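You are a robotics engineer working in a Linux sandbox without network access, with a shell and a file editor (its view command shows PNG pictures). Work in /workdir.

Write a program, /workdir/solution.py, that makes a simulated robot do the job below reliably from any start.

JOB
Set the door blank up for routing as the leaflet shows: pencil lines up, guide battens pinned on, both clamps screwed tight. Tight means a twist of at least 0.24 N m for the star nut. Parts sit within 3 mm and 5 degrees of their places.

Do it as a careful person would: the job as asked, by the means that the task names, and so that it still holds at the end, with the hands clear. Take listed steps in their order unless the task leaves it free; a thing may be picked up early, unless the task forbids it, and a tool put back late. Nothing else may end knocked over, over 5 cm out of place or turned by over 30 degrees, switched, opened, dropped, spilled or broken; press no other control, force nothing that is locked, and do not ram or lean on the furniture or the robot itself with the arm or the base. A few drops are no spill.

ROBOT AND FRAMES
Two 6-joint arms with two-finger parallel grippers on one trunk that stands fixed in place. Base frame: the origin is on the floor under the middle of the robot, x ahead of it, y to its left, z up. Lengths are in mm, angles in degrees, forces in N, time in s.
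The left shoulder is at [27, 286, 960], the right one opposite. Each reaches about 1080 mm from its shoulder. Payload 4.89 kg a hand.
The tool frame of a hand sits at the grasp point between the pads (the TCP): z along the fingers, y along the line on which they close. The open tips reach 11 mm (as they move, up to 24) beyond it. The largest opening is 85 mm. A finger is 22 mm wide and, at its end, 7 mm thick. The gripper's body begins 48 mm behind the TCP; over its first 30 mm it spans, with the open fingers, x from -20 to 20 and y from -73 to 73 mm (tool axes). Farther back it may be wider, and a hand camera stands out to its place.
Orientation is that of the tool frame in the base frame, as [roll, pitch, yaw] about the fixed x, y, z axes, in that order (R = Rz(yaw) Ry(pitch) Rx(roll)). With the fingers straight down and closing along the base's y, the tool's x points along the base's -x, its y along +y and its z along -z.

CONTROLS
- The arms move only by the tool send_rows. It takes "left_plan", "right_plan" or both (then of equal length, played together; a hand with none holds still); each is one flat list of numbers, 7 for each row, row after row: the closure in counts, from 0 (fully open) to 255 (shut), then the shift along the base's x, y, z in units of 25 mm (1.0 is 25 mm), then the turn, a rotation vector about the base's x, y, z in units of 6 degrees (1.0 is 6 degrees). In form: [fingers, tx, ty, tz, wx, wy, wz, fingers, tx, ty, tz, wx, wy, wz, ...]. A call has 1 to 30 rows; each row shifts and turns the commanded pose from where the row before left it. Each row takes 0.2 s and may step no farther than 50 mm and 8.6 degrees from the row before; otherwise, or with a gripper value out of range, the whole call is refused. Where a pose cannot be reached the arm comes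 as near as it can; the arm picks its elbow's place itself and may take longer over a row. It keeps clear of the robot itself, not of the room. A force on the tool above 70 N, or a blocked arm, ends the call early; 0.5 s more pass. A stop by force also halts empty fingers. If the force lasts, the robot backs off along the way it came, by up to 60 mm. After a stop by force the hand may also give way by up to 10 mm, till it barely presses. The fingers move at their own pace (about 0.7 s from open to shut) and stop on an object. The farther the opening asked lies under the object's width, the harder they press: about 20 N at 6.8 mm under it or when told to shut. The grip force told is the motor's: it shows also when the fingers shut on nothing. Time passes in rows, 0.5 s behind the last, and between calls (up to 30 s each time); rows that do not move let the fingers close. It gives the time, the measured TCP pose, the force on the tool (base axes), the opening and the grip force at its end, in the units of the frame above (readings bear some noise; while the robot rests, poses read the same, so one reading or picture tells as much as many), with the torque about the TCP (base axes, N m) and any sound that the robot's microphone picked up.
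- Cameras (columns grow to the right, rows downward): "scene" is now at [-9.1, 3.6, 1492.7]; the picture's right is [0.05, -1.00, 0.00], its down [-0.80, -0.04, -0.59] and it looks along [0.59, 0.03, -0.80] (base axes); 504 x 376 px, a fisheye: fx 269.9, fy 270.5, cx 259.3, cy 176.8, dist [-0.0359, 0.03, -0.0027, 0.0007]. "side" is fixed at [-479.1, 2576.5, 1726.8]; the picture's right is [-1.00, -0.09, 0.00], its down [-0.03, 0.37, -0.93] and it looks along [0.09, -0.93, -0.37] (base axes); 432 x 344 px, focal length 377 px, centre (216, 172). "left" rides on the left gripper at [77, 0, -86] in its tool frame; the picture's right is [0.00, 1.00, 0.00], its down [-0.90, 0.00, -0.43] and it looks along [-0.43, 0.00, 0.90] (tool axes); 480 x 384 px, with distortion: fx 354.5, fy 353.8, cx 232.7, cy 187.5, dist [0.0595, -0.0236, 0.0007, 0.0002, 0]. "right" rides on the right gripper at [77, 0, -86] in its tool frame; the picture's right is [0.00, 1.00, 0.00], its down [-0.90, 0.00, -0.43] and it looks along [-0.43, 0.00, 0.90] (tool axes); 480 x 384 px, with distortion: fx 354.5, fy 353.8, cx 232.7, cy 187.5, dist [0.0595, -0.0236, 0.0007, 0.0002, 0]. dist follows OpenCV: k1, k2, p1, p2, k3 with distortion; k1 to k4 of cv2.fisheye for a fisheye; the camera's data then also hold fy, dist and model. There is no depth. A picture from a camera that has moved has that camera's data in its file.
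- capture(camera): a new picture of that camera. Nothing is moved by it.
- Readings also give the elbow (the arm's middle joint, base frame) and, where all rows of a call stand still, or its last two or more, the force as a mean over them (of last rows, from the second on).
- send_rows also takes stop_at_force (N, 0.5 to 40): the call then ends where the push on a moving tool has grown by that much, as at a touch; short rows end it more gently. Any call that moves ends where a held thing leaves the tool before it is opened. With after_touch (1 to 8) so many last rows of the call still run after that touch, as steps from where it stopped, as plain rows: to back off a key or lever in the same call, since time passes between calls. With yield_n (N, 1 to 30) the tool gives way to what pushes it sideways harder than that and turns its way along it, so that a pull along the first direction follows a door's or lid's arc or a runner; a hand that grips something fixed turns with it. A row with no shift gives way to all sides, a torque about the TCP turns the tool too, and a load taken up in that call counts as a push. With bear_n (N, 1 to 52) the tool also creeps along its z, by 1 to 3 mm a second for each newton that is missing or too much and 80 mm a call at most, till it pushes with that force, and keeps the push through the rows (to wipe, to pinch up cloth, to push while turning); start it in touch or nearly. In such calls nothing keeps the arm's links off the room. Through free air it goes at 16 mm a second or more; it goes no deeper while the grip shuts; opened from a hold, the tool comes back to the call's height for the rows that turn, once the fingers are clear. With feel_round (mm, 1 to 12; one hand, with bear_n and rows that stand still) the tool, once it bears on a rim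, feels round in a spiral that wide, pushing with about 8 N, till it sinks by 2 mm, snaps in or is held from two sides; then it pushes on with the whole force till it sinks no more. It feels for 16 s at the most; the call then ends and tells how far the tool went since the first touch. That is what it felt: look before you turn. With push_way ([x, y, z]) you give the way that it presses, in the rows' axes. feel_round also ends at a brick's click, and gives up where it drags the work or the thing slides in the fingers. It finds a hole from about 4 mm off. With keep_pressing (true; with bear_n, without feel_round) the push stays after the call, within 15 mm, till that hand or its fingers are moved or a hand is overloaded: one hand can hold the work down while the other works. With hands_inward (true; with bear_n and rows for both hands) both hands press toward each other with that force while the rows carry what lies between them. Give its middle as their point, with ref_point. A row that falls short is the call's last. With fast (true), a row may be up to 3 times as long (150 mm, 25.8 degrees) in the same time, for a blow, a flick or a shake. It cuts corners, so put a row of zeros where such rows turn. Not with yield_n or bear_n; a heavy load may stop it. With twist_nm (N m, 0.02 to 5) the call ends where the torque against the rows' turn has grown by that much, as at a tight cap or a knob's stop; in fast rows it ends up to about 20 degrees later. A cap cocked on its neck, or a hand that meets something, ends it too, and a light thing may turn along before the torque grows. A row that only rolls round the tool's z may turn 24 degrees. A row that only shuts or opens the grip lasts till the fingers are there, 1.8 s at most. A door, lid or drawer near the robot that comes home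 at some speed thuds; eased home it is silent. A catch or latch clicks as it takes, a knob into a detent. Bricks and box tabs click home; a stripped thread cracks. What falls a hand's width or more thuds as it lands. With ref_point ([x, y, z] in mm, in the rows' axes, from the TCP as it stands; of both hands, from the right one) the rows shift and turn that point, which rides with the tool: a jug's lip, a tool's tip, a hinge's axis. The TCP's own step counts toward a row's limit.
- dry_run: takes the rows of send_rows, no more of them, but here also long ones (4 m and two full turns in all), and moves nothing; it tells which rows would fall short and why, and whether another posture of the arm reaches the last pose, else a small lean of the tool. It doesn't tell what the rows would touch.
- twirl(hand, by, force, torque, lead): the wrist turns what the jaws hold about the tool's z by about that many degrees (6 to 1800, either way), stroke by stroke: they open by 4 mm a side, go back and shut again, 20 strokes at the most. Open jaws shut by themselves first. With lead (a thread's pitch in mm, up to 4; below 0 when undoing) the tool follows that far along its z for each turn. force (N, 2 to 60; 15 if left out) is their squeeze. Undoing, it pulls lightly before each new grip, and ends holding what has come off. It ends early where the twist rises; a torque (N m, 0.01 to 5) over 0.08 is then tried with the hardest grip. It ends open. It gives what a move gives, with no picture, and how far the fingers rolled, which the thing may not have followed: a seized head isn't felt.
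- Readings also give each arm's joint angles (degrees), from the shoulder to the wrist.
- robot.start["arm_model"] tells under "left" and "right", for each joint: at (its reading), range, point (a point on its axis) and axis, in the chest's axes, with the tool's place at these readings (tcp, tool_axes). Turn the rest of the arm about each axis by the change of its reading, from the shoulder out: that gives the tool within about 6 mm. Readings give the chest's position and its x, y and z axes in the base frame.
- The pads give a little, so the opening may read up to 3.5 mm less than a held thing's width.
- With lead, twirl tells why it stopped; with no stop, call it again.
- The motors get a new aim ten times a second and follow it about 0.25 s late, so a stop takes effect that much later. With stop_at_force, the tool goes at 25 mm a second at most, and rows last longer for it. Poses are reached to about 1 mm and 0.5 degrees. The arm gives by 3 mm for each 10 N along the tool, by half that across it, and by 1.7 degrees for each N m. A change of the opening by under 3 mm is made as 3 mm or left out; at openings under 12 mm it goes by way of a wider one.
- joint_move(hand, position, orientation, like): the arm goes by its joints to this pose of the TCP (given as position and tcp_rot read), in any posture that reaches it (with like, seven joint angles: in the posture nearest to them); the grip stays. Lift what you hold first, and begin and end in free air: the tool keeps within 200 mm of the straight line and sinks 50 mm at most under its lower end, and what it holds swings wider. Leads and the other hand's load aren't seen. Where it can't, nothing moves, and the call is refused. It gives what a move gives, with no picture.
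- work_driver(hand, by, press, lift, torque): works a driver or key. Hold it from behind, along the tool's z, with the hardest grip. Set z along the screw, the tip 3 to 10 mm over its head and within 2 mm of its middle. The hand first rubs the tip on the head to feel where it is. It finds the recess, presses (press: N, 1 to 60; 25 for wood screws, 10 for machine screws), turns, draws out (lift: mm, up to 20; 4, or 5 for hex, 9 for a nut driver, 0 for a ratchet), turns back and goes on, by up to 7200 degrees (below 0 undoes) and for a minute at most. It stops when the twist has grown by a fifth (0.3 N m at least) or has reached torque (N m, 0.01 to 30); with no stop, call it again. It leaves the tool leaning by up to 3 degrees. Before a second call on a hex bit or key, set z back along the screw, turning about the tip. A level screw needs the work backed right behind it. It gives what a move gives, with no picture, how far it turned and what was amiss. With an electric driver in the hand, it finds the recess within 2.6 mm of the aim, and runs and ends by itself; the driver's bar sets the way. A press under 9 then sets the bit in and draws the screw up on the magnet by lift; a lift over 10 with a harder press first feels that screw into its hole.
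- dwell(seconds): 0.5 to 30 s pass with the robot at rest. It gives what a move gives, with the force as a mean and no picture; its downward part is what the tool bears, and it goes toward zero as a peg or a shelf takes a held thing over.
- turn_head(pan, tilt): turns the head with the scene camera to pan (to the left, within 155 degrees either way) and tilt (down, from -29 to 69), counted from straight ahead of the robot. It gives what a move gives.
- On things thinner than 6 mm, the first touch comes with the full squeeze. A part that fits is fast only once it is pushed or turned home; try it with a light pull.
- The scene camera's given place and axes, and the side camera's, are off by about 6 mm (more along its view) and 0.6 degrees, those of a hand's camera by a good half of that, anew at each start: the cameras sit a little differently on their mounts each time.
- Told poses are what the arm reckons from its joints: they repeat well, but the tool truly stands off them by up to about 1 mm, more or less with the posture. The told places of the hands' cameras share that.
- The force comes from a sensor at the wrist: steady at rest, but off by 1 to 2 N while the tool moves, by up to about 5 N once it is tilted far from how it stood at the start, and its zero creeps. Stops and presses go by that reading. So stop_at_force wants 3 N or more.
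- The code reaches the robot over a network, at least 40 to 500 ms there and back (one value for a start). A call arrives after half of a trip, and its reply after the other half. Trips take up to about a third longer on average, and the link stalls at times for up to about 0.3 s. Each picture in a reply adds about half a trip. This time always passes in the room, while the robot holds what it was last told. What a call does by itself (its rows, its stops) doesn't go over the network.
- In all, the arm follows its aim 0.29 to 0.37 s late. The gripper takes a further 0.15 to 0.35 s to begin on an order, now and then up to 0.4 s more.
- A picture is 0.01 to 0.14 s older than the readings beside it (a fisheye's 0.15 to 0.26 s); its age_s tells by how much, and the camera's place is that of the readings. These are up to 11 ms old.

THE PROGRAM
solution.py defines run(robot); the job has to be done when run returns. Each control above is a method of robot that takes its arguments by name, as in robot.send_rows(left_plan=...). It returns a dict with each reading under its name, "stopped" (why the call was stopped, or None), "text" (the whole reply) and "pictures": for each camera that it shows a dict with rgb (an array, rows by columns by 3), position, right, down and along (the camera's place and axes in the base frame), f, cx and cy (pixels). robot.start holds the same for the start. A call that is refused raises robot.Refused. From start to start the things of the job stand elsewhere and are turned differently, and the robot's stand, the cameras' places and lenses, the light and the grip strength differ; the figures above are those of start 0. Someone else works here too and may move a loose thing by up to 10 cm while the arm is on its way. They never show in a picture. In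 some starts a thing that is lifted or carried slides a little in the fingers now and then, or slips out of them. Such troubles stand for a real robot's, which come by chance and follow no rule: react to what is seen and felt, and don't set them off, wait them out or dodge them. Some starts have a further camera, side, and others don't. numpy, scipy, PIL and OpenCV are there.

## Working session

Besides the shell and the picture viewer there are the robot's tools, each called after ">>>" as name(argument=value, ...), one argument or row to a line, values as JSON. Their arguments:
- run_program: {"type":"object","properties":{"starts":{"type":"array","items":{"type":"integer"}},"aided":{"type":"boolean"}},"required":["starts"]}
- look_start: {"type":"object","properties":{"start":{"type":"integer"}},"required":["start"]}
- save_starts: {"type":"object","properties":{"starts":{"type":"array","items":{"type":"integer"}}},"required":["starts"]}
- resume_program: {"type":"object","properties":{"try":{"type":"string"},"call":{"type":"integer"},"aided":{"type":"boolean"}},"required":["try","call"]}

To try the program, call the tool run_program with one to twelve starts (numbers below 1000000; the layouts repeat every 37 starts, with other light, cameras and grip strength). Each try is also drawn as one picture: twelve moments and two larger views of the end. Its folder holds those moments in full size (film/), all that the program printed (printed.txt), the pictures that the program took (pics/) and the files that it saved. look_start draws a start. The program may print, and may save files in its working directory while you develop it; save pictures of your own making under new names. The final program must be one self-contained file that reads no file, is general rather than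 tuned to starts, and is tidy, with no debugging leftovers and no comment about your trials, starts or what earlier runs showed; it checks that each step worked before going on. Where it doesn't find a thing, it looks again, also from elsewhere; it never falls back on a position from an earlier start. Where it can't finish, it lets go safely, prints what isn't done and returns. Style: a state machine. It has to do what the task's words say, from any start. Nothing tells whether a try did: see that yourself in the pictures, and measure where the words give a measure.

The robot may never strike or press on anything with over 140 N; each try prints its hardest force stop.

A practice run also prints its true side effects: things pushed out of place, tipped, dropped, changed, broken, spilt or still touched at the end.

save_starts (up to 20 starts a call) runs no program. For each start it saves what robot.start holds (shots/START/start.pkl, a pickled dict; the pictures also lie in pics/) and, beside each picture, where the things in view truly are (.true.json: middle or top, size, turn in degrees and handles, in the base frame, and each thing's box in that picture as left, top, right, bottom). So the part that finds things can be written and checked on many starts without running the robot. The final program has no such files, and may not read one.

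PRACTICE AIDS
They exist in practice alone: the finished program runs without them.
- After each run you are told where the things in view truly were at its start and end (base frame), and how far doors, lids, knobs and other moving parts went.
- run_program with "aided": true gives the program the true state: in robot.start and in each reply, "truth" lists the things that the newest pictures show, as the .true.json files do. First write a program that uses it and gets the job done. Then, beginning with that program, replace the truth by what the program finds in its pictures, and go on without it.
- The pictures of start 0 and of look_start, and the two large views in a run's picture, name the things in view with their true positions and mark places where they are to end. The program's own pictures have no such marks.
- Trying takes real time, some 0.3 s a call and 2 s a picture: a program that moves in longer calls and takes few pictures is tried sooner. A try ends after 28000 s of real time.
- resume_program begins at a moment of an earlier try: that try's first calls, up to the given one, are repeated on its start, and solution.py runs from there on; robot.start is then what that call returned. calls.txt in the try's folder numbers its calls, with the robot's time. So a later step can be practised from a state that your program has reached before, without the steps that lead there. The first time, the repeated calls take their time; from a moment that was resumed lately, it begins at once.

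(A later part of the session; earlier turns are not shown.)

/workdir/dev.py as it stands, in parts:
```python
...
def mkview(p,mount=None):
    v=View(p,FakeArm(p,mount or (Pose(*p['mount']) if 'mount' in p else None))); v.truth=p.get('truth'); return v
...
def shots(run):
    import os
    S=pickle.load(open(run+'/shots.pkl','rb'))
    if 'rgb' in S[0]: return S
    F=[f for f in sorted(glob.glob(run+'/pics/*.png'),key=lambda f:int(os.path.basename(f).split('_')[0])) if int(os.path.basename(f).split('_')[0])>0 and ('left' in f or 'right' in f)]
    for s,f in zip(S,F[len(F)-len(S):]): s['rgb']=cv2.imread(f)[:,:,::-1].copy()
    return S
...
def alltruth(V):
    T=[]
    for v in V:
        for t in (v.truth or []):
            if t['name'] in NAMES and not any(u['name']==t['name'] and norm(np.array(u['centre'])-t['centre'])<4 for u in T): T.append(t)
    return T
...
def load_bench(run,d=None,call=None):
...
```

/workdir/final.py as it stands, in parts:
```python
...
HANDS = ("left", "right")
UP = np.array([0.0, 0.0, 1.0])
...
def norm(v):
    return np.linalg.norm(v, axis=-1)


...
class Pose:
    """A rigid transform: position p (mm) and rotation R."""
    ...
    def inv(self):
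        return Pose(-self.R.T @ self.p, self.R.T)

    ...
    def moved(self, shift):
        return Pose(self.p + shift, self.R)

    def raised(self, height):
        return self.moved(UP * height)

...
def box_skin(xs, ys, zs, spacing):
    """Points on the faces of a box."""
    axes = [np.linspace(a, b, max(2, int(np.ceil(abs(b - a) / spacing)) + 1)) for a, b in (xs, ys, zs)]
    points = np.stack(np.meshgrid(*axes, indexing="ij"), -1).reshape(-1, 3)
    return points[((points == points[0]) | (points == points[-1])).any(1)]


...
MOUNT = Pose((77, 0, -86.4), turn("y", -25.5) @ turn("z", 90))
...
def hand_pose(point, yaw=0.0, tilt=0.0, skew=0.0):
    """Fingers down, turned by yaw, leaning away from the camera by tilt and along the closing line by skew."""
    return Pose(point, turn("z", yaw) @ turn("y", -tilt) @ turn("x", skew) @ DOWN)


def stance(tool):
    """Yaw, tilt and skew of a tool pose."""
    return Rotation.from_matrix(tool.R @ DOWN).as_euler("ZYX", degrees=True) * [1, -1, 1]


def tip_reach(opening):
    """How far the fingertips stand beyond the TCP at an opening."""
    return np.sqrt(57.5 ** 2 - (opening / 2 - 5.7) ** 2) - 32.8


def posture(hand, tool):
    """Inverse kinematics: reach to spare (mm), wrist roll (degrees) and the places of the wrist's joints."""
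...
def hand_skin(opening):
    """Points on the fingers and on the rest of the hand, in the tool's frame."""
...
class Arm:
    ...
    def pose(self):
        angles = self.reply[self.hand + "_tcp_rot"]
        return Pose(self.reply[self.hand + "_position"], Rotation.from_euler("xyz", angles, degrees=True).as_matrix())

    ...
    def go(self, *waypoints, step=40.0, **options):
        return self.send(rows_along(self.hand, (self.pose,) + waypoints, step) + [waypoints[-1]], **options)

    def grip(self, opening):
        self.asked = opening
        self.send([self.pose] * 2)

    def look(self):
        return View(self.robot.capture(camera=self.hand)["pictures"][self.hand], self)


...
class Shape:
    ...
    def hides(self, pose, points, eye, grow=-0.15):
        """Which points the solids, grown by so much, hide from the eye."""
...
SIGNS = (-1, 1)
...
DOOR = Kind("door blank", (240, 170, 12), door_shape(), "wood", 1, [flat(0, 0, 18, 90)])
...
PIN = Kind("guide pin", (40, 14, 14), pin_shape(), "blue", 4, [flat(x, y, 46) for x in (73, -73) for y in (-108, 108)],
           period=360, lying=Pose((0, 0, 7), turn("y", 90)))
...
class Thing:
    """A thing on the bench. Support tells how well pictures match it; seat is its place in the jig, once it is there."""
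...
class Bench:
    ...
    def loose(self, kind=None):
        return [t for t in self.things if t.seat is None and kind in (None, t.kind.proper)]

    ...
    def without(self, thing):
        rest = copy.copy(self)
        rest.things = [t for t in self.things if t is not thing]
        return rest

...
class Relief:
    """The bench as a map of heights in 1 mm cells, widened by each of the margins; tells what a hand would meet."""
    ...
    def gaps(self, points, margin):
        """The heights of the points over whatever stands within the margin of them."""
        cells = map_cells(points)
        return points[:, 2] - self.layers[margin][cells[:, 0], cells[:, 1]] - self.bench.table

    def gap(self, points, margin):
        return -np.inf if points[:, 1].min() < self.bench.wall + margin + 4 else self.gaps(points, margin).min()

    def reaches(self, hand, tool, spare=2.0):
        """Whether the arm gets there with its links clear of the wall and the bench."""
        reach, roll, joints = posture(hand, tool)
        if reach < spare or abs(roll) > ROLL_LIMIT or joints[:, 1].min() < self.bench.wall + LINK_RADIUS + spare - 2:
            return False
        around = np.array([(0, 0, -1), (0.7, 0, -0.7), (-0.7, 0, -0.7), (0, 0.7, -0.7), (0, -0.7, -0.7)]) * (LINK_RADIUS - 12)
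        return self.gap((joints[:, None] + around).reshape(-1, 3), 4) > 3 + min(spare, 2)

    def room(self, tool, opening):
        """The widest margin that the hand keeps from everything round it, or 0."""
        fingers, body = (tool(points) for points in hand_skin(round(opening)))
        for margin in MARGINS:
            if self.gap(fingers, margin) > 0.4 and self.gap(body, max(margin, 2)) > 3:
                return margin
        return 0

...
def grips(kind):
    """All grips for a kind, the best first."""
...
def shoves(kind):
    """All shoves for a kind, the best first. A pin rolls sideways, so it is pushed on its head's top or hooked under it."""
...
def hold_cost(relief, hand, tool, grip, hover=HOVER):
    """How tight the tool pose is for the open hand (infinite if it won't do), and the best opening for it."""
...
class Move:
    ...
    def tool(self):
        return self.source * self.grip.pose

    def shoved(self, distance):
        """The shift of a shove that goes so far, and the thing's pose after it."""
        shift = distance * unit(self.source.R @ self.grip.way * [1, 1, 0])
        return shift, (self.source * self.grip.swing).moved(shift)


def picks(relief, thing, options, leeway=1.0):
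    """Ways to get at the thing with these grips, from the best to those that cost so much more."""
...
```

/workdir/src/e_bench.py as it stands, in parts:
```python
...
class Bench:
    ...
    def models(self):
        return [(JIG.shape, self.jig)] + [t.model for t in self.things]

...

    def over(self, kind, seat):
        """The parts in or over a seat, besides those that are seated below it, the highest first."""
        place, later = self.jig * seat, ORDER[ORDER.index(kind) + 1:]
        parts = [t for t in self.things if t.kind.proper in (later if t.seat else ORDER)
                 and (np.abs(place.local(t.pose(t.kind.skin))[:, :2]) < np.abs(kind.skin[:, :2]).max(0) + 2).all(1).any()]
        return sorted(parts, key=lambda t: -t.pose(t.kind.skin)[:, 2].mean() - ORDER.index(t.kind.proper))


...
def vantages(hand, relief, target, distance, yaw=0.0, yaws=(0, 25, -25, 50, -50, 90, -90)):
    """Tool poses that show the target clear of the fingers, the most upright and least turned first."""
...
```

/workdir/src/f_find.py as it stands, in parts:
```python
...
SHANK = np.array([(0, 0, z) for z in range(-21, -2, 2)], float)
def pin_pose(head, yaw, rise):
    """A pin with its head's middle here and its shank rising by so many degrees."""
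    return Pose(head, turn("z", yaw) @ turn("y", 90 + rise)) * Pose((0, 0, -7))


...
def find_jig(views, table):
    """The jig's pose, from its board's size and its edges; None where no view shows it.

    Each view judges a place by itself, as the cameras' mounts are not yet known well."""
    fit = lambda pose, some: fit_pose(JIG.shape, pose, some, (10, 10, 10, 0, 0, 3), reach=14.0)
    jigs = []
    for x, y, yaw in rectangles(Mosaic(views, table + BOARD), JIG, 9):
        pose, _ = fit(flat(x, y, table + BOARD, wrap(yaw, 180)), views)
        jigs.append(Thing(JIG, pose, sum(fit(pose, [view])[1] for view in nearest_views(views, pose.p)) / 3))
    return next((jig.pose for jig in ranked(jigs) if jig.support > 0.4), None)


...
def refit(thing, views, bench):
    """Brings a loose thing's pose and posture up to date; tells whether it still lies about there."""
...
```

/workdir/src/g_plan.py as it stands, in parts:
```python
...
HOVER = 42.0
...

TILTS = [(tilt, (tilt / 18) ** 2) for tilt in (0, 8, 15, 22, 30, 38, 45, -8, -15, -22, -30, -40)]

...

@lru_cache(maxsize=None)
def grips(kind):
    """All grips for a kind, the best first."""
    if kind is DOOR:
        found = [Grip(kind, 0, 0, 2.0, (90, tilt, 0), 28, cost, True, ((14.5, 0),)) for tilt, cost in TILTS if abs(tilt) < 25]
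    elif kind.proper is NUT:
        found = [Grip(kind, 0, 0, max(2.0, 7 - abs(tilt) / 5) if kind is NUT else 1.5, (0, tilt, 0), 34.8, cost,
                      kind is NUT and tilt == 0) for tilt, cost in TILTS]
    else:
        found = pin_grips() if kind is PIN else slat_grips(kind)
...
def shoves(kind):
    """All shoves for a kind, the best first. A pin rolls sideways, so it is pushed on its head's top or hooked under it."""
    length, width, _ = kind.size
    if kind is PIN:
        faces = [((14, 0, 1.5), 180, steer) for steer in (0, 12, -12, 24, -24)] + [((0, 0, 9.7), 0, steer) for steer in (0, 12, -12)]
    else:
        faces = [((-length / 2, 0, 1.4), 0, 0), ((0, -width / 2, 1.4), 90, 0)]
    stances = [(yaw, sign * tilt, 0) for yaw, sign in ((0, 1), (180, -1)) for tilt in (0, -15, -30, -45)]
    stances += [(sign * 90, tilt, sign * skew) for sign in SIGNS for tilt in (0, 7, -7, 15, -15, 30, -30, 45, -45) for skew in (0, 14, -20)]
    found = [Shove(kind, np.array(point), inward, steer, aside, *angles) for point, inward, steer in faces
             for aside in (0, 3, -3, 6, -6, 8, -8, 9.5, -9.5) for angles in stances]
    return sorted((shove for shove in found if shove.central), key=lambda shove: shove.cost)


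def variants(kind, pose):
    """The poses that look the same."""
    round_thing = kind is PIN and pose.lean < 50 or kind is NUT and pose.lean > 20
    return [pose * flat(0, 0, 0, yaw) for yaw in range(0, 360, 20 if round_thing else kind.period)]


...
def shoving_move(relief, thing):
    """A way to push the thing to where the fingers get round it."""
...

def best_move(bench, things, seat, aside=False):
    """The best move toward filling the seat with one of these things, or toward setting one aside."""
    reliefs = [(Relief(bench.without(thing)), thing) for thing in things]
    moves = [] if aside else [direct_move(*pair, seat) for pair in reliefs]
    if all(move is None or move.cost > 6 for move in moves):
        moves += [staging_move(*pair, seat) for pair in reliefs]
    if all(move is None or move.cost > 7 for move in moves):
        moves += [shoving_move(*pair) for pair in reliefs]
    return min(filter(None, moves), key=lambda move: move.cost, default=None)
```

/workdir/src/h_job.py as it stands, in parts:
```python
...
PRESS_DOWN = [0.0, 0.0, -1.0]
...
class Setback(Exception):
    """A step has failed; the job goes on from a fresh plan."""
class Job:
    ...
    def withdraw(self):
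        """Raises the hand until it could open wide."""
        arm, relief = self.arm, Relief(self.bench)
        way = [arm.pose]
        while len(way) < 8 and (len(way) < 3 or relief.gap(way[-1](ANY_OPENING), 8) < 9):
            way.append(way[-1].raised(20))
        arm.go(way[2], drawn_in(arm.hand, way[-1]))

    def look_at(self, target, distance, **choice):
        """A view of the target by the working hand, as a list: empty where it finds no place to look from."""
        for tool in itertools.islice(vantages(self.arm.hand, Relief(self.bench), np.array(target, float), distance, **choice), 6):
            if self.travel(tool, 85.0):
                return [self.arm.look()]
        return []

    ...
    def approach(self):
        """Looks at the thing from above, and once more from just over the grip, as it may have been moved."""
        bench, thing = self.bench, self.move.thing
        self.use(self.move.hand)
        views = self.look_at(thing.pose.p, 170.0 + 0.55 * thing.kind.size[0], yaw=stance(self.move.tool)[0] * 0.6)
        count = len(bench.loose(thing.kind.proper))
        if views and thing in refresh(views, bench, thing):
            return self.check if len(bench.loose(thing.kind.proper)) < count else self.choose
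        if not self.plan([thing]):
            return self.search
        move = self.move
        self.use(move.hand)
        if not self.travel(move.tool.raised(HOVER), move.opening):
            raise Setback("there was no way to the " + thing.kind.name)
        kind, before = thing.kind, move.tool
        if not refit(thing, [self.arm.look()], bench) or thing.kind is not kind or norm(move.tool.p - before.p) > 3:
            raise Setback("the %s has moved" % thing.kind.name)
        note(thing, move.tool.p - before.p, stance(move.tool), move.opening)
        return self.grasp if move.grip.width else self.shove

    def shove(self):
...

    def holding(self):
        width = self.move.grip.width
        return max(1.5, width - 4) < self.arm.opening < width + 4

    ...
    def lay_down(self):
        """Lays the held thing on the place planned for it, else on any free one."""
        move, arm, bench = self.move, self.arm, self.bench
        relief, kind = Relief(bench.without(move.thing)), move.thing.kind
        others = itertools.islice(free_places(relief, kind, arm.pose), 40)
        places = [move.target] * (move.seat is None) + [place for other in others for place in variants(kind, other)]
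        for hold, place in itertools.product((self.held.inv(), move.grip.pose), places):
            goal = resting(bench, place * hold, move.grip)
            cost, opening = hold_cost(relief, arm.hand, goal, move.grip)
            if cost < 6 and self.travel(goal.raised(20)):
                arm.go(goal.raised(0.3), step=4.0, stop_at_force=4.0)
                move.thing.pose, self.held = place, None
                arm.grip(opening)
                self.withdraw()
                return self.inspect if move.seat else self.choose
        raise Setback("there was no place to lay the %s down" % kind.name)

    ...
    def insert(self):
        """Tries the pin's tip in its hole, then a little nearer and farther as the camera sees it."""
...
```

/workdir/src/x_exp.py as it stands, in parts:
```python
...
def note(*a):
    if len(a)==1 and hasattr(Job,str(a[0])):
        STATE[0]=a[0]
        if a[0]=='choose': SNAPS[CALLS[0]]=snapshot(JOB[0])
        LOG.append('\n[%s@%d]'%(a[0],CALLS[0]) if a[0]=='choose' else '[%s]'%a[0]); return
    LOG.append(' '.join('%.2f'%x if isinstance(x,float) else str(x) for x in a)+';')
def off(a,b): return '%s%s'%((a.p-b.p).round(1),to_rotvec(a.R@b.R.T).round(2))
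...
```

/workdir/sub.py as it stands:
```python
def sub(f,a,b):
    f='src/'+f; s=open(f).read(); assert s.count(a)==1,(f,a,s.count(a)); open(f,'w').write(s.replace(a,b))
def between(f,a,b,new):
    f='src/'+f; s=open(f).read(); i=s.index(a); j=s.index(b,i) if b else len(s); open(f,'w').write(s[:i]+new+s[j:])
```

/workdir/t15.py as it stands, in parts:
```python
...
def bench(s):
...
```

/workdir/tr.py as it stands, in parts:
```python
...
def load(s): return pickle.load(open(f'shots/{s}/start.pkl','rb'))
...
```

```bash
cd /workdir && sed -i 's/if jig.support > 0.4), None)/if jig.support > 0.6), None)/' src/f_find.py && cat > t49.py <<'EOF'
exec(open('dev.py').read())
import time
R='runs/029_start146'; S=shots(R)
print([t for t in S[109]['truth'] if 'pin' in t['name']])
for c in (325,343,361,367,386):
    b=load_bench(R,call=c); t=b.loose(PIN)[0]; rel=Relief(b.without(t))
    g=picks(rel,t,grips(PIN),np.inf); s=picks(rel,t,shoves(PIN),np.inf)
    print(c,t.pose,t.pose((0,0,7)),t.pose((0,0,-26)),len(g),len(s),Counter((m.grip.family[1],m.grip.steer,m.hand) for m in s))
    for m in s[:3]: print('   ',m.cost,stance(m.tool),m.grip.family[1],m.grip.steer,m.shoved(100)[0])
print(b.jig)
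for x in (950,965,980):
  for tilt in (0,8,15,22,30):
    print(x,tilt,[ (h,round(posture(h,hand_pose((x,60,765),yaw,tilt*np.cos(np.radians(yaw))))[0])) for h in HANDS for yaw in (0,90,-90)])
EOF
python3 t49.py; cat t26.py; cat t37.py | head -40
```

```text
[{'name': 'guide pin', 'centre': [913.0, -148.0, 795.0], 'size': [14.0, 14.0, 40.0], 'yaw': 46.0, 'tilt': 0, 'foot_top_z': [775.0, 815.0]}, {'name': 'guide pin', 'centre': [913.0, 68.0, 795.0], 'size': [14.0, 14.0, 40.0], 'yaw': 120.0, 'tilt': 0, 'foot_top_z': [775.0, 815.0]}, {'name': 'guide pin', 'centre': [767.0, -148.0, 795.0], 'size': [14.0, 14.0, 40.0], 'yaw': 82.0, 'tilt': 0, 'foot_top_z': [775.0, 815.0]}, {'name': 'guide pin', 'centre': [951.0, 48.0, 747.0], 'size': [14.0, 14.0, 40.0], 'yaw': 167.0, 'tilt': 90, 'foot_top_z': [740.0, 754.0]}]
325 (952.2, 54.2, 747.4; yaw 73.21, lean 90.00) [954.25  60.89 747.45] [944.72  29.29 747.45] 0 2 Counter({(180, 12, 'left'): 2})
    6.3251267032104055 [ -4.79   7.   -20.  ] 180 12 [ -8.34 -99.65   0.  ]
    6.901084742835249 [ -4.79   7.   -20.  ] 180 12 [ -8.34 -99.65   0.  ]
343 (951.5, 54.2, 747.6; yaw 74.76, lean 90.00) [953.37  61.   747.59] [944.7   29.16 747.59] 0 3 Counter({(180, 24, 'left'): 2, (180, 12, 'left'): 1})
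    7.22357973447655 [ -3.24   7.   -20.  ] 180 12 [ -5.65 -99.84  -0.  ]
    8.011619992080028 [  8.76  -0.   -20.  ] 180 24 [ 15.23 -98.83   0.  ]
    8.669482715164595 [-171.24   -0.     20.  ] 180 24 [ 15.23 -98.83   0.  ]
361 (953.2, 54.1, 747.5; yaw 80.91, lean 90.00) [954.26  61.02 747.54] [949.05  28.43 747.54] 1 0 Counter()
367 (952.4, 54.0, 747.3; yaw 75.50, lean 90.00) [954.12  60.79 747.32] [945.86  28.84 747.32] 0 5 Counter({(180, 24, 'left'): 4, (180, 12, 'left'): 1})
    7.179619469951616 [ -2.5   7.  -20. ] 180 12 [ -4.35 -99.91  -0.  ]
    7.377812321417274 [  9.5  -0.  -20. ] 180 24 [ 16.51 -98.63  -0.  ]
    7.963544054465099 [  9.5  -0.  -20. ] 180 24 [ 16.51 -98.63  -0.  ]
386 (951.3, 54.2, 747.5; yaw 73.97, lean 90.00) [953.27  60.95 747.47] [944.16  29.24 747.47] 0 1 Counter({(180, 12, 'left'): 1})
    7.3325917268042335 [ -4.03   7.   -20.  ] 180 12 [ -7.03 -99.75  -0.  ]
(839.7, -40.2, 755.3; yaw -0.02, lean 0.00)
950 0 [('left', -35), ('left', -35), ('left', -35), ('right', -87), ('right', -87), ('right', -87)]
950 8 [('left', -4), ('left', -35), ('left', -35), ('right', -57), ('right', -87), ('right', -87)]
950 15 [('left', 21), ('left', -35), ('left', -35), ('right', -33), ('right', -87), ('right', -87)]
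950 22 [('left', 44), ('left', -35), ('left', -35), ('right', -12), ('right', -87), ('right', -87)]
950 30 [('left', 65), ('left', -35), ('left', -35), ('right', 8), ('right', -87), ('right', -87)]
965 0 [('left', -49), ('left', -49), ('left', -49), ('right', -100), ('right', -100), ('right', -100)]
965 8 [('left', -18), ('left', -49), ('left', -49), ('right', -70), ('right', -100), ('right', -100)]
965 15 [('left', 7), ('left', -49), ('left', -49), ('right', -46), ('right', -100), ('right', -100)]
965 22 [('left', 30), ('left', -49), ('left', -49), ('right', -25), ('right', -100), ('right', -100)]
965 30 [('left', 51), ('left', -49), ('left', -49), ('right', -5), ('right', -100), ('right', -100)]
980 0 [('left', -63), ('left', -63), ('left', -63), ('right', -113), ('right', -113), ('right', -113)]
980 8 [('left', -32), ('left', -63), ('left', -63), ('right', -83), ('right', -113), ('right', -113)]
980 15 [('left', -7), ('left', -63), ('left', -63), ('right', -60), ('right', -113), ('right', -113)]
980 22 [('left', 16), ('left', -63), ('left', -63), ('right', -38), ('right', -113), ('right', -113)]
980 30 [('left', 38), ('left', -63), ('left', -63), ('right', -18), ('right', -113), ('right', -113)]
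exec(open('dev.py').read())
import sys,time
def plan_all(b):
    log=[]
    for k in ORDER:
        for seat in k.seats:
            for n in range(4):
                if not b.loose(k): break
                m=best_move(b,b.loose(k),seat)
                if m is None: log.append('FAIL %s %s'%(k.name,[(t.pose.p.round()[:2],round(t.pose.yaw)) for t in b.loose(k)])); b.things.remove(b.loose(k)[0]); break
                st=stance(m.tool).round(); 
                if m.seat is None or m.cost>4: log.append('%s%s:%s c%.1f t%d s%d o%d'%('>%d/%d/%d'%(m.grip.family[1],m.grip.steer,m.distance) if m.distance else '~' if m.seat is None else '',k.name.split()[-1 if k not in(LONG,SHORT,DOOR) else 0],m.hand[0],m.cost,st[1],st[2],m.opening))
                if m.seat is None: m.thing.pose=m.target or m.shoved(m.distance)[1]; continue
                if k is DOOR: b.things.append(Thing(REST,m.thing.pose.at_height(740)))
                m.thing.pose=b.jig*m.target; m.thing.seat=seat; break
    return log
if __name__=='__main__':
  ims=[]
  for R in sorted(glob.glob('runs/014_*'),key=lambda r:int(r.split('start')[1])):
    b=load_bench(R,call=min(pickle.loads(zlib.decompress(open(R+'/snaps.pkl','rb').read()))[0])); t0=time.time()
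    im=mapimg(b); cv2.putText(im,R.split('start')[1],(5,25),0,.8,(255,255,255),2); ims.append(cv2.resize(im,None,fx=.7,fy=.7,interpolation=cv2.INTER_AREA))
    log=plan_all(b); print(R,'%.0fs'%(time.time()-t0),' | '.join(log),flush=True)
  grid(ims,'v/a.png',3)
import sys,time
exec(open('dev.py').read())
cases=pickle.load(open('falls.pkl','rb'))
def name(t): return 'posture%d'%t.kind.proper.postures.index(t.kind)
sel=eval(sys.argv[1]) if len(sys.argv)>1 else range(len(cases))
for n in sel:
    c=cases[n]; kind=KINDS[c['kind']]; b=load_bench(c['run'],c['d'])
    if kind is PIN and len(sys.argv)<3: continue
    for k in range(0,len(c['shots']),2):
        V=[mkview(s) for s in c['shots'][k:k+2]]; t0=time.time()
        F=ranked(locate(kind.postures,V,b,Pose(*c['near']),(70,110,150)[k//2]))
        T=c['truth']; o=[]
        for p in kind.postures:
            f=[t for t in F if t.kind is p][:1]
            o+=['%s %.2f d%.1f lean %.0f%s'%(name(t),t.support,norm(centre(t)-T['centre']),t.pose.lean,'*'*(t is F[0])) for t in f]
        print(n,k,c['kind'],T['centre'],T['tilt'],o,'%.1fs'%(time.time()-t0),flush=True)
```

```bash
cd /workdir && cat > t50.py <<'EOF'
exec(open('dev.py').read())
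R='runs/029_start146'; S=shots(R)
print([(t['centre'],t['yaw']) for t in alltruth([mkview(s) for s in S[1:15]]) if 'pin' in t['name']])
b=load_bench(R,call=33); print(b.loose(PIN))
b=load_bench(R,call=367); t=b.loose(PIN)[0]; rel=Relief(b.without(t))
core = np.vstack([SHANK[5:], box_skin((-4, 4), (-4, 4), (1, 13), 4.0)])
for m in picks(rel,t,shoves(PIN),np.inf):
    print(m.grip.steer,stance(m.tool),[(d,round(hold_cost(rel,m.hand,m.tool.moved(m.shoved(d)[0]),m.grip)[0],1),round(rel.gap(m.shoved(d)[1](core),1)),len(picks(rel,Thing(PIN,m.shoved(d)[1]),grips(PIN),0.0))) for d in range(10,100,10)])
EOF
python3 t50.py; ls shots | tr '\n' ' '
```

```text
[([754.0, 479.0, 747.0], 50.0), ([630.0, 237.0, 747.0], 153.0), ([951.0, 48.0, 747.0], 167.0), ([823.0, 417.0, 747.0], 142.0), ([670.0, 315.0, 751.0], -90.0)]
[guide pin at (952.2, 54.2, 747.4; yaw 73.21, lean 90.00), guide pin at (759.6, 476.4, 747.5; yaw -40.35, lean 90.00), guide pin at (633.1, 241.8, 747.3; yaw 65.91, lean 90.00), guide pin at (826.9, 420.5, 747.3; yaw 53.49, lean 90.00)]
12 [ -2.5   7.  -20. ] [(10, np.float64(1.7), 3, 1), (20, np.float64(1.9), 3, 0), (30, np.float64(2.1), 3, 0), (40, inf, 3, 0), (50, inf, 3, 0), (60, inf, 3, 1), (70, inf, 3, 1), (80, inf, 3, 0), (90, inf, 3, 0)]
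24 [  9.5  -0.  -20. ] [(10, inf, 3, 0), (20, inf, 3, 0), (30, inf, 3, 0), (40, inf, 3, 0), (50, inf, 3, 0), (60, inf, 3, 0), (70, inf, 3, 1), (80, inf, 3, 1), (90, inf, 3, 1)]
24 [  9.5  -0.  -20. ] [(10, inf, 3, 0), (20, inf, 3, 0), (30, inf, 3, 0), (40, inf, 3, 0), (50, inf, 3, 0), (60, inf, 3, 0), (70, inf, 3, 1), (80, inf, 3, 1), (90, inf, 3, 1)]
24 [-170.5   -0.    20. ] [(10, inf, 3, 0), (20, inf, 3, 0), (30, inf, 3, 0), (40, inf, 3, 0), (50, inf, 3, 0), (60, inf, 3, 0), (70, inf, 3, 1), (80, inf, 3, 1), (90, inf, 3, 1)]
24 [-170.5   -0.    20. ] [(10, inf, 3, 0), (20, inf, 3, 0), (30, inf, 3, 0), (40, inf, 3, 0), (50, inf, 3, 0), (60, inf, 3, 0), (70, inf, 3, 1), (80, inf, 3, 1), (90, inf, 3, 1)]
0 1 10 11 12 13 14 15 16 17 18 19 2 20 21 22 23 24 25 26 27 28 29 3 30 31 32 33 34 35 36 4 5 6 7 8 9 
```

```bash
cd /workdir && cat > e1.py <<'EOF'
from sub import *
sub('g_plan.py','''TILTS = [(tilt''','''class Roll:
    """A way to roll a lying pin sideways under the shut fingertips, as far as they reach back from its head."""

    width, slack, swing = 0, ((0, 0),), Pose()

    def __init__(self, side, ahead, yaw, tilt, skew):
        tips = hand_pose((7, side * ahead, 0), yaw, tilt, skew)
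        face = tips(box_skin((-11, 11), (-7.5, 7.5), (0, 0), 1.0))
        _, across, height = face[np.abs(face[:, 0] - 7) < 5].T
        lifts = np.where(np.abs(across) < 7, 7 + np.sqrt(np.abs(49 - across ** 2)) - height, 0)
        self.pose = PIN.lying.inv() * tips.raised(lifts.max()) * Pose((0, 0, -tip_reach(0)))
        self.way, self.travel = np.array([0, side, 0]), (side * (across[lifts.argmax()] - across)).max() - 1
        self.cost, self.family = (tilt / 35) ** 2 + abs(skew) / 20 + max(0.0, 14 - self.travel) / 4, (PIN, side)


TILTS = [(tilt''')
sub('g_plan.py','''def variants(kind, pose):''','''@lru_cache(maxsize=None)
def rolls():
    """All ways to roll a pin, the best first."""
    leans = (0, 10, -10, 18, -18, 26, -26)
    found = [Roll(*choice) for choice in itertools.product(SIGNS, range(-6, 10, 2), range(0, 360, 90), leans, leans[:5])]
    return sorted((roll for roll in found if roll.travel > 3), key=lambda roll: roll.cost)


def variants(kind, pose):''')
sub('g_plan.py','''def best_move(bench''','''def rolling_move(relief, thing):
    """A way to roll a lying pin out from what it lies against."""
    for move in picks(relief, thing, rolls(), np.inf) if thing.kind is PIN and thing.pose.lean > 80 else ():
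        ahead, end = move.shoved(20)[1](PIN.skin) + 3 * UP, move.tool.moved(move.shoved(2 * move.grip.travel)[0])
        if (relief.gap(ahead, 1) > 0 and ahead[:, 0].min() > relief.bench.front + 20
                and np.isfinite(hold_cost(relief, move.hand, end, move.grip)[0])):
            move.cost, move.distance = move.cost + 5, move.grip.travel
            return move
    return None


def best_move(bench''')
sub('g_plan.py','moves += [shoving_move(*pair) for pair in reliefs]','moves += [planner(*pair) for planner in (shoving_move, rolling_move) for pair in reliefs]')
sub('h_job.py','''        return self.grasp if move.grip.width else self.shove
''','''        return {Grip: self.grasp, Shove: self.shove, Roll: self.roll}[type(move.grip)]
''')
sub('h_job.py','''    def holding(self):''','''    def roll(self):
        """Bears lightly on a pin's head with the shut fingertips, which go twice as far as it rolls."""
        move, arm = self.move, self.arm
        arm.go(move.tool.raised(20))
        arm.go(move.tool.raised(-2), step=3.0, stop_at_force=3.0)
        note("at", off(arm.pose, move.tool), arm.force)
        if arm.pose.p[2] > move.tool.p[2] + 2.5:
            raise Setback("the fingers did not get onto the pin")
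        arm.go(arm.pose.moved(move.shoved(2 * move.distance)[0]), step=2.0, bear_n=4.0, push_way=PRESS_DOWN)
        note("rolled", move.distance, arm.reply["stopped"], off(arm.pose, move.tool), arm.force)
        move.thing.pose = move.shoved(move.distance)[1]
        self.bench.failed_grips[move.grip.family] += 1
        self.withdraw()
        return self.choose

    def holding(self):''')
sub('h_job.py','''    def look_at(self, target, distance, **choice):
        """A view of the target by the working hand, as a list: empty where it finds no place to look from."""
        for tool in itertools.islice(vantages(self.arm.hand, Relief(self.bench), np.array(target, float), distance, **choice), 6):
''','''    def look_at(self, target, distance, wanted=None, **choice):
        """A view of the target by the working hand, as a list: empty where it finds no place to look from."""
        tools = vantages(self.arm.hand, Relief(self.bench), np.array(target, float), distance, **choice)
        if wanted:
            tools = sorted(itertools.islice(tools, 80), key=lambda tool: self.bench.screens(wanted, tool))
        for tool in itertools.islice(tools, 6):
''')
sub('h_job.py','170.0 + 0.55 * thing.kind.size[0], yaw=','170.0 + 0.55 * thing.kind.size[0], thing, yaw=')
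sub('h_job.py','''        kind, before = thing.kind, move.tool
        if not refit(thing, [self.arm.look()], bench) or thing.kind is not kind or norm(move.tool.p - before.p) > 3:
''','''        kind, before = thing.kind, move.tool
        there = bench.screens(thing, self.arm.pose) or refit(thing, [self.arm.look()], bench)
        if not there or thing.kind is not kind or norm(move.tool.p - before.p) > 3:
''')
sub('e_bench.py','''    def over(self, kind, seat):''','''    def screens(self, thing, tool):
        """Whether other things hide most of this one from the camera of a hand."""
        points, eye = thing.pose(thing.kind.patch), tool(MOUNT.p)
        return np.any([shape.hides(pose, points, eye) for shape, pose in self.without(thing).models()], 0).mean() > 0.6

    def over(self, kind, seat):''')
sub('h_job.py','''        places = [move.target] * (move.seat is None) + [place for other in others for place in variants(kind, other)]
''','''        places = [move.target] * (move.seat is None) + [place for other in others for place in variants(kind, other)]
        places.insert(0 if kind is DOOR and move.seat else len(places), move.source)
''')
sub('h_job.py','on the place planned for it, else on any free one."""','on the place planned for it, else on any free one or back where it was."""')
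EOF
python3 e1.py; cat > t49.py <<'EOF'
exec(open('dev.py').read())
import time
R='runs/029_start146'; print(len(rolls()))
for c in (325,343,361,367,386):
    b=load_bench(R,call=c); t=b.loose(PIN)[0]
    for n in range(4):
        t0=time.time(); m=best_move(b,[t],PIN.seats[2])
        if m is None: print('FAIL'); break
        print(c,t.pose,type(m.grip).__name__,m.hand,'%.1f'%m.cost,stance(m.tool).round(),m.distance,m.grip.width,b.screens(t,m.tool.raised(HOVER)),'%.0fs'%(time.time()-t0))
        if not m.distance: break
        t.pose=m.shoved(m.distance)[1]; b.failed_grips[m.grip.family]+=1
EOF
python3 t49.py
```

```text
1652
FAIL
FAIL
361 (953.2, 54.1, 747.5; yaw 80.91, lean 90.00) Grip left 10.5 [-9. 15. -0.] None 14 True 2s
FAIL
FAIL
```

```bash
cd /workdir && cat > t51.py <<'EOF'
exec(open('dev.py').read())
R='runs/029_start146'
b=load_bench(R,call=367); t=b.loose(PIN)[0]; rel=Relief(b.without(t))
P=picks(rel,t,rolls(),np.inf); print(len(P))
for m in P[:10]: print(m.cost,m.hand,stance(m.tool),m.grip.way,m.grip.travel,m.tool.p,rel.gap(m.shoved(20)[1](PIN.skin)+3*UP,1))
out=[]
for g in rolls():
    tool=t.pose*g.pose
    if (t.pose.R@g.way)[0]>0 and rel.reaches('left',tool):
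        f,bd=(tool(p) for p in hand_skin(0)); out.append((min(rel.gap(f,1),rel.gap(bd,2)-3),rel.reaches('left',tool.raised(42)),g.travel,stance(tool).round(),tool((0,0,tip_reach(0))),f[rel.gaps(f,1).argmin()]))
for o in sorted(out,key=lambda o:-o[0])[:12]: print(o)
EOF
python3 t51.py
```

```text
0
(np.float64(-8.312888623139656), np.True_, np.float64(3.210614218512247), array([-14.,  10., -10.]), array([959.93,  59.29, 756.27]), array([944.99,  50.49, 762.49]))
(np.float64(-8.866333949770478), False, np.float64(4.908846518073248), array([-14.,  10.,   0.]), array([957.99,  59.79, 755.13]), array([940.27,  60.88, 790.64]))
(np.float64(-9.343256205078319), np.True_, np.float64(4.406980906532937), array([-14.,  10., -18.]), array([957.99,  59.79, 756.53]), array([940.45,  63.19, 794.32]))
(np.float64(-9.860632136629192), np.True_, np.float64(5.180229724536663), array([-14.,  10., -10.]), array([957.99,  59.79, 755.92]), array([940.08,  60.94, 792.59]))
(np.float64(-17.817465525035345), np.True_, np.float64(6.376596412557353), array([-14.,  10., -18.]), array([956.06,  60.29, 756.18]), array([939.84,  58.24, 778.98]))
(np.float64(-18.32565246051854), False, np.float64(6.878462024097663), array([-14.,  10.,   0.]), array([956.06,  60.29, 754.78]), array([940.35,  60.86, 778.47]))
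(np.float64(-19.87872880330508), np.True_, np.float64(3.6636495904933524), array([-14.,  18., -18.]), array([957.99,  59.79, 757.45]), array([939.96,  61.53, 776.92]))
(np.float64(-20.075686675742645), np.True_, np.float64(7.149845230561079), array([-14.,  10., -10.]), array([956.06,  60.29, 755.57]), array([940.09,  58.06, 776.72]))
(np.float64(-21.67898535646009), np.True_, np.float64(3.2871682066525096), array([-14.,  18., -10.]), array([957.99,  59.79, 756.8 ]), array([940.33,  61.44, 775.12]))
(np.float64(-22.793742665122295), np.True_, np.float64(3.287168206652508), array([-14.,  18.,  10.]), array([957.99,  59.79, 756.8 ]), array([940.43,  60.38, 774.01]))
(np.float64(-23.30909470896563), np.True_, np.float64(3.7552825814757673), array([-14.,  18.,  -0.]), array([957.99,  59.79, 755.97]), array([940.44,  60.84, 773.49]))
(np.float64(-24.800985885501632), np.True_, np.float64(3.663649590493349), array([-14.,  18.,  18.]), array([957.99,  59.79, 757.45]), array([940.4 ,  60.63, 774.94]))
```

```bash
cd /workdir && cat > t51.py <<'EOF'
exec(open('dev.py').read())
import time
R='runs/029_start146'
b=load_bench(R,call=367); t=b.loose(PIN)[0]; rel=Relief(b.without(t))
t0=time.time()
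RR=[(c,Roll(*c)) for c in itertools.product(SIGNS,range(-6,12,2),range(0,360,30),range(-40,41,10),range(-40,41,10))]
RR=[(c,r) for c,r in RR if r.travel>2 and (t.pose.R@r.way)[0]>0]; print(len(RR),time.time()-t0)
for shift in (0,-30):
  out=[]
  for c,g in RR:
    tool=(t.pose*g.pose).moved((0,shift,0))
    for h in HANDS:
      if rel.reaches(h,tool) and rel.reaches(h,tool.raised(42)):
        r=rel.room(tool,0)
        if r: out.append((r,round(g.travel,1),h,c,stance(tool).round(),round(posture(h,tool)[0]),round(hold_cost(rel,h,tool.moved(2*g.travel*(t.pose.R@g.way)),g)[0],1)))
  print(shift,len(out))
  for o in sorted(out,key=lambda o:-o[0]-o[1])[:14]: print(o)
EOF
python3 t51.py
```

```text
7278 3.9152305126190186
0 0
-30 8
(4, np.float64(8.0), 'right', (-1, 6, 300, 20, 40), array([16., 20., 40.]), 5, inf)
(2, np.float64(9.4), 'right', (-1, 4, 300, 20, 40), array([16., 20., 40.]), 7, inf)
(2, np.float64(6.7), 'right', (-1, 6, 300, 20, 30), array([16., 20., 30.]), 12, inf)
(4, np.float64(4.4), 'right', (-1, 8, 300, 20, 40), array([16., 20., 40.]), 4, inf)
(4, np.float64(3.1), 'right', (-1, 8, 300, 20, 30), array([16., 20., 30.]), 10, np.float64(0.6))
(4, np.float64(3.1), 'right', (-1, 10, 300, 20, 30), array([16., 20., 30.]), 9, np.float64(0.7))
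(4, np.float64(3.0), 'right', (-1, 10, 300, 20, 20), array([16., 20., 20.]), 11, np.float64(0.5))
(2, np.float64(3.0), 'right', (-1, 8, 300, 20, 20), array([16., 20., 20.]), 12, np.float64(0.4))
```

```bash
cd /workdir && cat > e1.py <<'EOF'
from sub import *
sub('g_plan.py','''    stances += [(sign * 90, tilt, sign * skew) for sign in SIGNS for tilt in (0, 7, -7, 15, -15, 30, -30, 45, -45) for skew in (0, 14, -20)]
''','''    stances += [(sign * 90, tilt, sign * skew) for sign in SIGNS for tilt in (0, 4, -4, 8, -8, 15, -15, 30, -30, 45, -45)
                for skew in (0, 14, -20, 22, 30, -32)]
''')
EOF
python3 e1.py; sed -i "s/m.distance,m.grip.width/m.distance,m.distance and m.shoved(m.distance)[0].round(),m.grip.width/" t49.py; python3 t49.py
```

```text
1652
FAIL
FAIL
361 (953.2, 54.1, 747.5; yaw 80.91, lean 90.00) Grip left 10.5 [-9. 15. -0.] None None 14 True 3s
FAIL
FAIL
```

```bash
cd /workdir && cat > t51.py <<'EOF'
exec(open('dev.py').read())
import time
R='runs/029_start146'
b=load_bench(R,call=367); t=b.loose(PIN)[0]; rel=Relief(b.without(t))
core = np.vstack([SHANK[5:], box_skin((-4, 4), (-4, 4), (1, 13), 4.0)])
print(len(shoves(PIN)))
for m in picks(rel,t,shoves(PIN),np.inf):
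    ok=[d for d in range(10,180,10) if np.isfinite(hold_cost(rel,m.hand,m.tool.moved(m.shoved(d)[0]),m.grip)[0])]
    print(m.hand,m.grip.family[1],m.grip.steer,stance(m.tool).round(),m.tool((0,0,24.4)).round(1),m.shoved(100)[0].round(),ok)
out=[]
for g in shoves(PIN):
    tool=t.pose*g.pose
    if g.family[1]==0 and rel.reaches('left',tool):
        f,bd=(tool(p) for p in hand_skin(0)); out.append((round(min(rel.gap(f,1),rel.gap(bd,2)-3),1),g.steer,stance(tool).round(),tool((0,0,tip_reach(0))),f[rel.gaps(f,1).argmin()],bd[rel.gaps(bd,2).argmin()]))
for o in sorted(out,key=lambda o:-o[0])[:12]: print(o)
EOF
python3 t51.py
```

```text
8196
left 180 12 [ -2.   4. -32.] [964.4  79.3 746.6] [  -4. -100.   -0.] [10, 20, 30]
left 180 12 [ -2.   4. -32.] [962.4  79.4 746.4] [  -4. -100.   -0.] [10]
left 180 12 [ -2.   8. -20.] [965.9  80.3 745.9] [  -4. -100.   -0.] []
left 180 12 [ -2.   4. -32.] [965.9  79.2 746.6] [  -4. -100.   -0.] [10, 20]
left 180 24 [ 10.  -0. -20.] [962.9  83.3 744.4] [ 17. -99.  -0.] []
left 180 24 [ 10.  -0. -32.] [963.1  82.2 745.8] [ 17. -99.  -0.] [10, 20, 30, 40, 50]
left 180 24 [ 10.  -4. -32.] [963.1  82.2 745.9] [ 17. -99.  -0.] [10]
left 180 24 [ 10.  -0. -20.] [961.4  83.1 744.4] [ 17. -99.  -0.] []
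left 180 24 [-170.   -0.   20.] [962.9  83.3 744.4] [ 17. -99.  -0.] []
left 180 12 [ -2.   8. -32.] [965.9  79.2 747.3] [  -4. -100.   -0.] [10]
left 180 24 [-170.   -0.   32.] [963.1  82.2 745.8] [ 17. -99.  -0.] [10, 20, 30, 40, 50]
left 180 24 [ 10.  -0. -32.] [961.6  82.  745.8] [ 17. -99.  -0.] [10, 20, 40]
left 180 24 [ 10.  -4. -32.] [961.6  82.  745.9] [ 17. -99.  -0.] [10, 20]
left 180 24 [-170.    4.   32.] [963.1  82.2 745.9] [ 17. -99.  -0.] [10]
left 180 24 [-170.   -0.   20.] [961.4  83.1 744.4] [ 17. -99.  -0.] []
left 180 24 [-170.   -0.   32.] [961.6  82.  745.8] [ 17. -99.  -0.] [10, 20, 40]
left 180 24 [-170.    4.   32.] [961.6  82.  745.9] [ 17. -99.  -0.] [10, 20]
left 180 24 [ 10.  -4. -32.] [959.6  81.6 745.9] [ 17. -99.  -0.] [10, 20]
left 180 -24 [142. -45.  32.] [970.   75.7 752.4] [-62. -78.  -0.] []
left 180 24 [-170.    4.   32.] [959.6  81.6 745.9] [ 17. -99.  -0.] [10, 20]
(np.float64(-13.0), 12, array([ -2.,   8., -22.]), array([960.97,  33.15, 754.34]), array([950.78,  40.56, 750.02]), array([941.29,  80.6 , 786.75]))
(np.float64(-13.1), 0, array([-14.,  15.,   0.]), array([958.56,  40.02, 752.87]), array([945.23,  35.72, 754.53]), array([938.27,  59.72, 786.66]))
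(np.float64(-13.1), 12, array([-2., 15., -0.]), array([959.79,  40.48, 752.87]), array([945.41,  37.72, 763.55]), array([935.84,  55.53, 786.66]))
(np.float64(-13.1), 12, array([178., -15.,   0.]), array([959.79,  40.48, 752.87]), array([945.41,  37.72, 763.55]), array([935.84,  55.53, 786.66]))
(np.float64(-13.1), 12, array([-2., 15., -0.]), array([961.29,  40.41, 752.87]), array([950.67,  40.87, 750.02]), array([937.64,  62.46, 786.66]))
(np.float64(-13.1), 12, array([178., -15.,   0.]), array([961.29,  40.41, 752.87]), array([950.67,  40.87, 750.02]), array([937.64,  62.46, 786.66]))
(np.float64(-13.8), 12, array([-2., 15., -0.]), array([957.79,  40.56, 752.24]), array([945.48,  37.72, 755.19]), array([933.84,  55.62, 786.03]))
(np.float64(-13.8), 12, array([178., -15.,   0.]), array([957.79,  40.56, 752.24]), array([945.48,  37.72, 755.19]), array([933.84,  55.62, 786.03]))
(np.float64(-13.9), 12, array([ -2.,   8., -30.]), array([960.97,  33.23, 755.27]), array([950.89,  40.17, 750.02]), array([941.37,  76.44, 785.88]))
(np.float64(-14.4), 12, array([-2., 15., -0.]), array([954.79,  40.69, 751.61]), array([944.18,  41.16, 748.76]), array([930.84,  55.75, 785.4 ]))
(np.float64(-14.4), 12, array([178., -15.,   0.]), array([954.79,  40.69, 751.61]), array([944.18,  41.16, 748.76]), array([930.84,  55.75, 785.4 ]))
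(np.float64(-14.4), 12, array([ -2.,   8., -14.]), array([959.77,  40.13, 753.35]), array([949.46,  47.87, 750.02]), array([941.14,  63.99, 785.38]))
```

```bash
cd /workdir && cat > t52.py <<'EOF'
exec(open('dev.py').read())
import time
R='runs/029_start146'
for c in (325,343,361,367,386):
    pose=load_bench(R,call=c).loose(PIN)[0].pose
    b=load_bench(R,call=33); t=b.loose(PIN)[0]; t.pose=pose
    for n in range(4):
        t0=time.time(); m=best_move(b,[t],PIN.seats[2],aside=True)
        if m is None: print('FAIL'); break
        print(c,t.pose,type(m.grip).__name__,m.hand,'%.1f'%m.cost,stance(m.tool).round(),m.distance,m.distance and m.shoved(m.distance)[0].round(),m.grip.width,b.screens(t,m.tool.raised(HOVER)),'%.0fs'%(time.time()-t0))
        if not m.distance: break
        t.pose=m.shoved(m.distance)[1]; b.failed_grips[m.grip.family]+=1
# all layouts: pins' true places
import json
for k in range(37):
    T=[]
    for f in glob.glob('shots/%d/pics/*.true.json'%k):
        d=json.load(open(f)); d=d if isinstance(d,list) else d.get('things',d)
        for t in d:
            if t['name']=='guide pin' and t['centre'] not in T: T.append(t['centre'])
    print(k,len(T),[t[:2] for t in T if t[0]>860 or t[1]<170 and t[0]>700],end=' | ')
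EOF
python3 t52.py
```

```text
FAIL
FAIL
FAIL
FAIL
FAIL
0 4 [] | 1 4 [] | 2 4 [] | 3 4 [] | 4 3 [] | 5 4 [] | 6 4 [[735.0, 101.0]] | 7 4 [[733.0, 164.0]] | 8 4 [[726.0, 155.0]] | 9 4 [[918.0, 420.0]] | 10 4 [[956.0, 162.0]] | 11 4 [] | 12 4 [[893.0, 164.0]] | 13 4 [] | 14 4 [] | 15 3 [[727.0, 57.0]] | 16 4 [] | 17 4 [] | 18 3 [[968.0, 137.0]] | 19 4 [[787.0, 169.0]] | 20 4 [] | 21 4 [] | 22 4 [[853.0, 168.0], [916.0, 163.0]] | 23 4 [[726.0, 101.0]] | 24 3 [[721.0, 56.0]] | 25 4 [[727.0, 103.0]] | 26 4 [] | 27 4 [[847.0, 166.0]] | 28 4 [[725.0, 44.0]] | 29 4 [[725.0, 94.0]] | 30 3 [[725.0, 82.0]] | 31 4 [[881.0, 165.0], [953.0, 100.0]] | 32 3 [] | 33 4 [] | 34 4 [] | 35 3 [] | 36 3 [[722.0, 160.0]] | 
```

```bash
cd /workdir && cat > t53.py <<'EOF'
exec(open('dev.py').read())
R='runs/029_start146'
for call in (367,33):
  b=load_bench(R,call=call); t=b.loose(PIN)[0]; rel=Relief(b.without(t))
  for yaw in (80,100):
    print(call,yaw)
    for x in (953,958,964,970,980,995):
        row=[]
        for y in (100,80,60,40,20,0,-20,-50):
            P=picks(rel,Thing(PIN,pin_pose((x,y,747.4),yaw,0)),grips(PIN),0.0)
            row.append('%s%4.1f/%2d'%(P[0].hand[0],P[0].cost,P[0].grip.width) if P else '   -    ')
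        print(x,*row,flush=True)
EOF
python3 t53.py
```

```text
367 80
953    -        -        -     l 9.1/14    -        -        -        -    
958    -        -     l 7.3/14 l12.5/14 l10.7/14    -        -        -    
964 l 8.2/14 l 7.2/14 l 5.8/14 l 7.8/14 l 7.8/14 l 8.4/14 l11.1/14 r 7.8/14
970 l 6.7/14 l 5.3/40 l 5.2/14 l 5.8/14 l 7.0/14 l 7.5/14 r 8.4/14 r 7.1/14
980 l 5.0/14 l 4.1/14 l 4.8/14 l 4.8/14 l 4.8/14 l 5.3/14 r 7.7/14 r 4.8/14
995 l 4.5/14 l 4.5/14 l 4.5/14 l 4.8/14 l 6.1/14 l 6.1/14 l 6.3/14 r 5.2/40
367 100
953 l 8.2/14    -        -        -        -        -        -     r 8.8/14
958 l 7.0/14 l 8.7/14    -        -        -        -        -     r 7.6/14
964 l 5.0/40 l10.4/14 l12.2/14    -        -        -     r 7.8/14 r 6.1/14
970 l 4.1/40 l 6.3/14 l 9.1/14    -        -        -     r 7.0/14 r 4.5/40
980 l 0.6/14 l 5.5/14 l 6.6/14 l 8.7/14 l10.9/14 r 6.8/14 r 4.8/14 r 4.8/14
995 l 0.5/14 l 4.5/14 l 5.2/14 l 7.4/14 r 7.9/14 r 6.1/14 r 6.1/14 r 4.5/14
33 80
953    -        -     l 8.2/14 l 8.8/14    -     l 9.3/14 r 7.9/14 r 7.8/14
958    -        -     l 7.3/14 l12.5/14 l 9.0/14 l 8.0/14 r 7.9/14 r 7.5/14
964 l 8.2/14 l 7.2/14 l 5.8/14 l 7.8/14 l 7.5/14 l 6.5/14 r 5.8/14 r 5.8/14
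970 l 6.7/14 l 5.0/40 l 5.2/14 l 5.8/14 l 5.8/14 l 5.6/14 r 5.0/14 r 4.8/14
980 l 5.0/14 l 4.1/14 l 4.8/14 l 4.8/14 l 4.8/14 l 5.0/14 r 5.1/40 r 4.5/40
995 l 4.5/14 l 4.5/14 l 4.5/14 l 4.8/14 l 5.8/14 l 5.8/14 l 6.0/14 r 5.2/40
33 100
953 l 8.2/14    -        -        -        -     r 8.1/14 r 7.8/14 r 7.3/14
958 l 7.0/14 l12.1/14    -        -        -     r 8.2/14 r 7.5/14 r 6.3/14
964 l 5.0/40 l10.4/14 l12.2/14    -        -     r 5.8/14 r 5.8/14 r 5.1/40
970 l 4.1/40 l 6.3/14 l 9.1/14    -        -     r 4.8/40 r 4.8/40 r 4.2/40
980 l 0.6/14 l 5.5/14 l 6.6/14 l 8.7/14 l10.9/14 r 5.0/14 r 4.5/40 r 4.5/40
995 l 0.5/14 l 4.5/14 l 5.2/14 l 7.4/14 r 7.9/14 r 5.8/14 r 5.8/14 r 4.5/14
```

```bash
cd /workdir && cat > t51.py <<'EOF'
exec(open('dev.py').read())
import time
R='runs/029_start146'
b=load_bench(R,call=367); t=b.loose(PIN)[0]; rel=Relief(b.without(t))
class Roll2:
    width, slack, swing = 0, ((0, 0),), Pose()
    def __init__(self, side, ahead, along, yaw, tilt, skew):
        tips = hand_pose((along, side * ahead, 0), yaw, tilt, skew)
        face = tips(box_skin((-11, 11), (-7.5, 7.5), (0, 0), 1.0))
        _, across, height = face[np.abs(face[:, 0] - 7) < 5].T
        self.travel=0
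        if len(across)==0: return
        lifts = np.where(np.abs(across) < 7, 7 + np.sqrt(np.abs(49 - across ** 2)) - height, 0)
        self.pose = PIN.lying.inv() * tips.raised(lifts.max()) * Pose((0, 0, -tip_reach(0)))
        self.way, self.travel = np.array([0, side, 0]), (side * (across[lifts.argmax()] - across)).max() - 1
RR=[(c,Roll2(*c)) for c in itertools.product((-1,),range(0,12,2),(0,7,14),range(195,360,15),range(-8,30,4),range(-40,41,10))]
RR=[(c,r) for c,r in RR if r.travel>2]; print(len(RR))
out=[]
for c,g in RR:
    tool=t.pose*g.pose
    for h in HANDS:
      if rel.reaches(h,tool):
        r=rel.room(tool,0)
        if r: out.append((r,round(g.travel,1),h,c,stance(tool).round(),round(posture(h,tool)[0]),round(posture(h,tool.raised(42))[0]),round(hold_cost(rel,h,tool.moved(2*g.travel*(t.pose.R@g.way)),g)[0],1)))
print(len(out))
for o in sorted(out,key=lambda o:-o[0]-o[1])[:24]: print(o)
EOF
python3 t51.py
```

```text
11595
17
(4, np.float64(6.7), 'right', (-1, 6, 7, 285, 12, 40), array([ 1., 12., 40.]), 7, 8, inf)
(8, np.float64(2.3), 'right', (-1, 10, 7, 285, 12, 40), array([ 1., 12., 40.]), 4, 5, inf)
(2, np.float64(6.7), 'right', (-1, 4, 7, 285, 12, 40), array([ 1., 12., 40.]), 9, 10, inf)
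(4, np.float64(4.5), 'right', (-1, 8, 7, 285, 12, 40), array([ 1., 12., 40.]), 6, 7, inf)
(4, np.float64(4.0), 'right', (-1, 8, 7, 285, 16, 40), array([ 1., 16., 40.]), 16, 17, np.float64(0.2))
(4, np.float64(4.0), 'right', (-1, 10, 7, 285, 16, 40), array([ 1., 16., 40.]), 14, 16, np.float64(0.4))
(1, np.float64(6.9), 'right', (-1, 4, 14, 300, 24, 40), array([16., 24., 40.]), 4, 5, inf)
(4, np.float64(3.1), 'left', (-1, 6, 14, 285, 0, -40), array([  1.,  -0., -40.]), 8, 7, inf)
(4, np.float64(2.9), 'left', (-1, 8, 7, 285, 0, -40), array([  1.,  -0., -40.]), 6, 5, inf)
(2, np.float64(4.8), 'left', (-1, 6, 7, 285, 0, -40), array([  1.,  -0., -40.]), 8, 7, inf)
(2, np.float64(4.5), 'right', (-1, 4, 14, 285, 12, 40), array([ 1., 12., 40.]), 5, 6, inf)
(2, np.float64(4.0), 'right', (-1, 6, 7, 285, 16, 40), array([ 1., 16., 40.]), 18, 19, np.float64(0.1))
(2, np.float64(3.1), 'left', (-1, 4, 14, 285, 0, -40), array([  1.,  -0., -40.]), 10, 9, np.float64(0.7))
(2, np.float64(3.0), 'left', (-1, 6, 14, 300, -8, -40), array([ 16.,  -8., -40.]), 24, 24, np.float64(0.3))
(2, np.float64(2.9), 'left', (-1, 8, 0, 285, 0, -40), array([  1.,  -0., -40.]), 7, 6, inf)
(2, np.float64(2.9), 'left', (-1, 8, 7, 285, 4, -30), array([  1.,   4., -30.]), 12, 10, np.float64(0.8))
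(2, np.float64(2.6), 'left', (-1, 6, 14, 300, -8, -30), array([ 16.,  -8., -30.]), 3, 2, inf)
```

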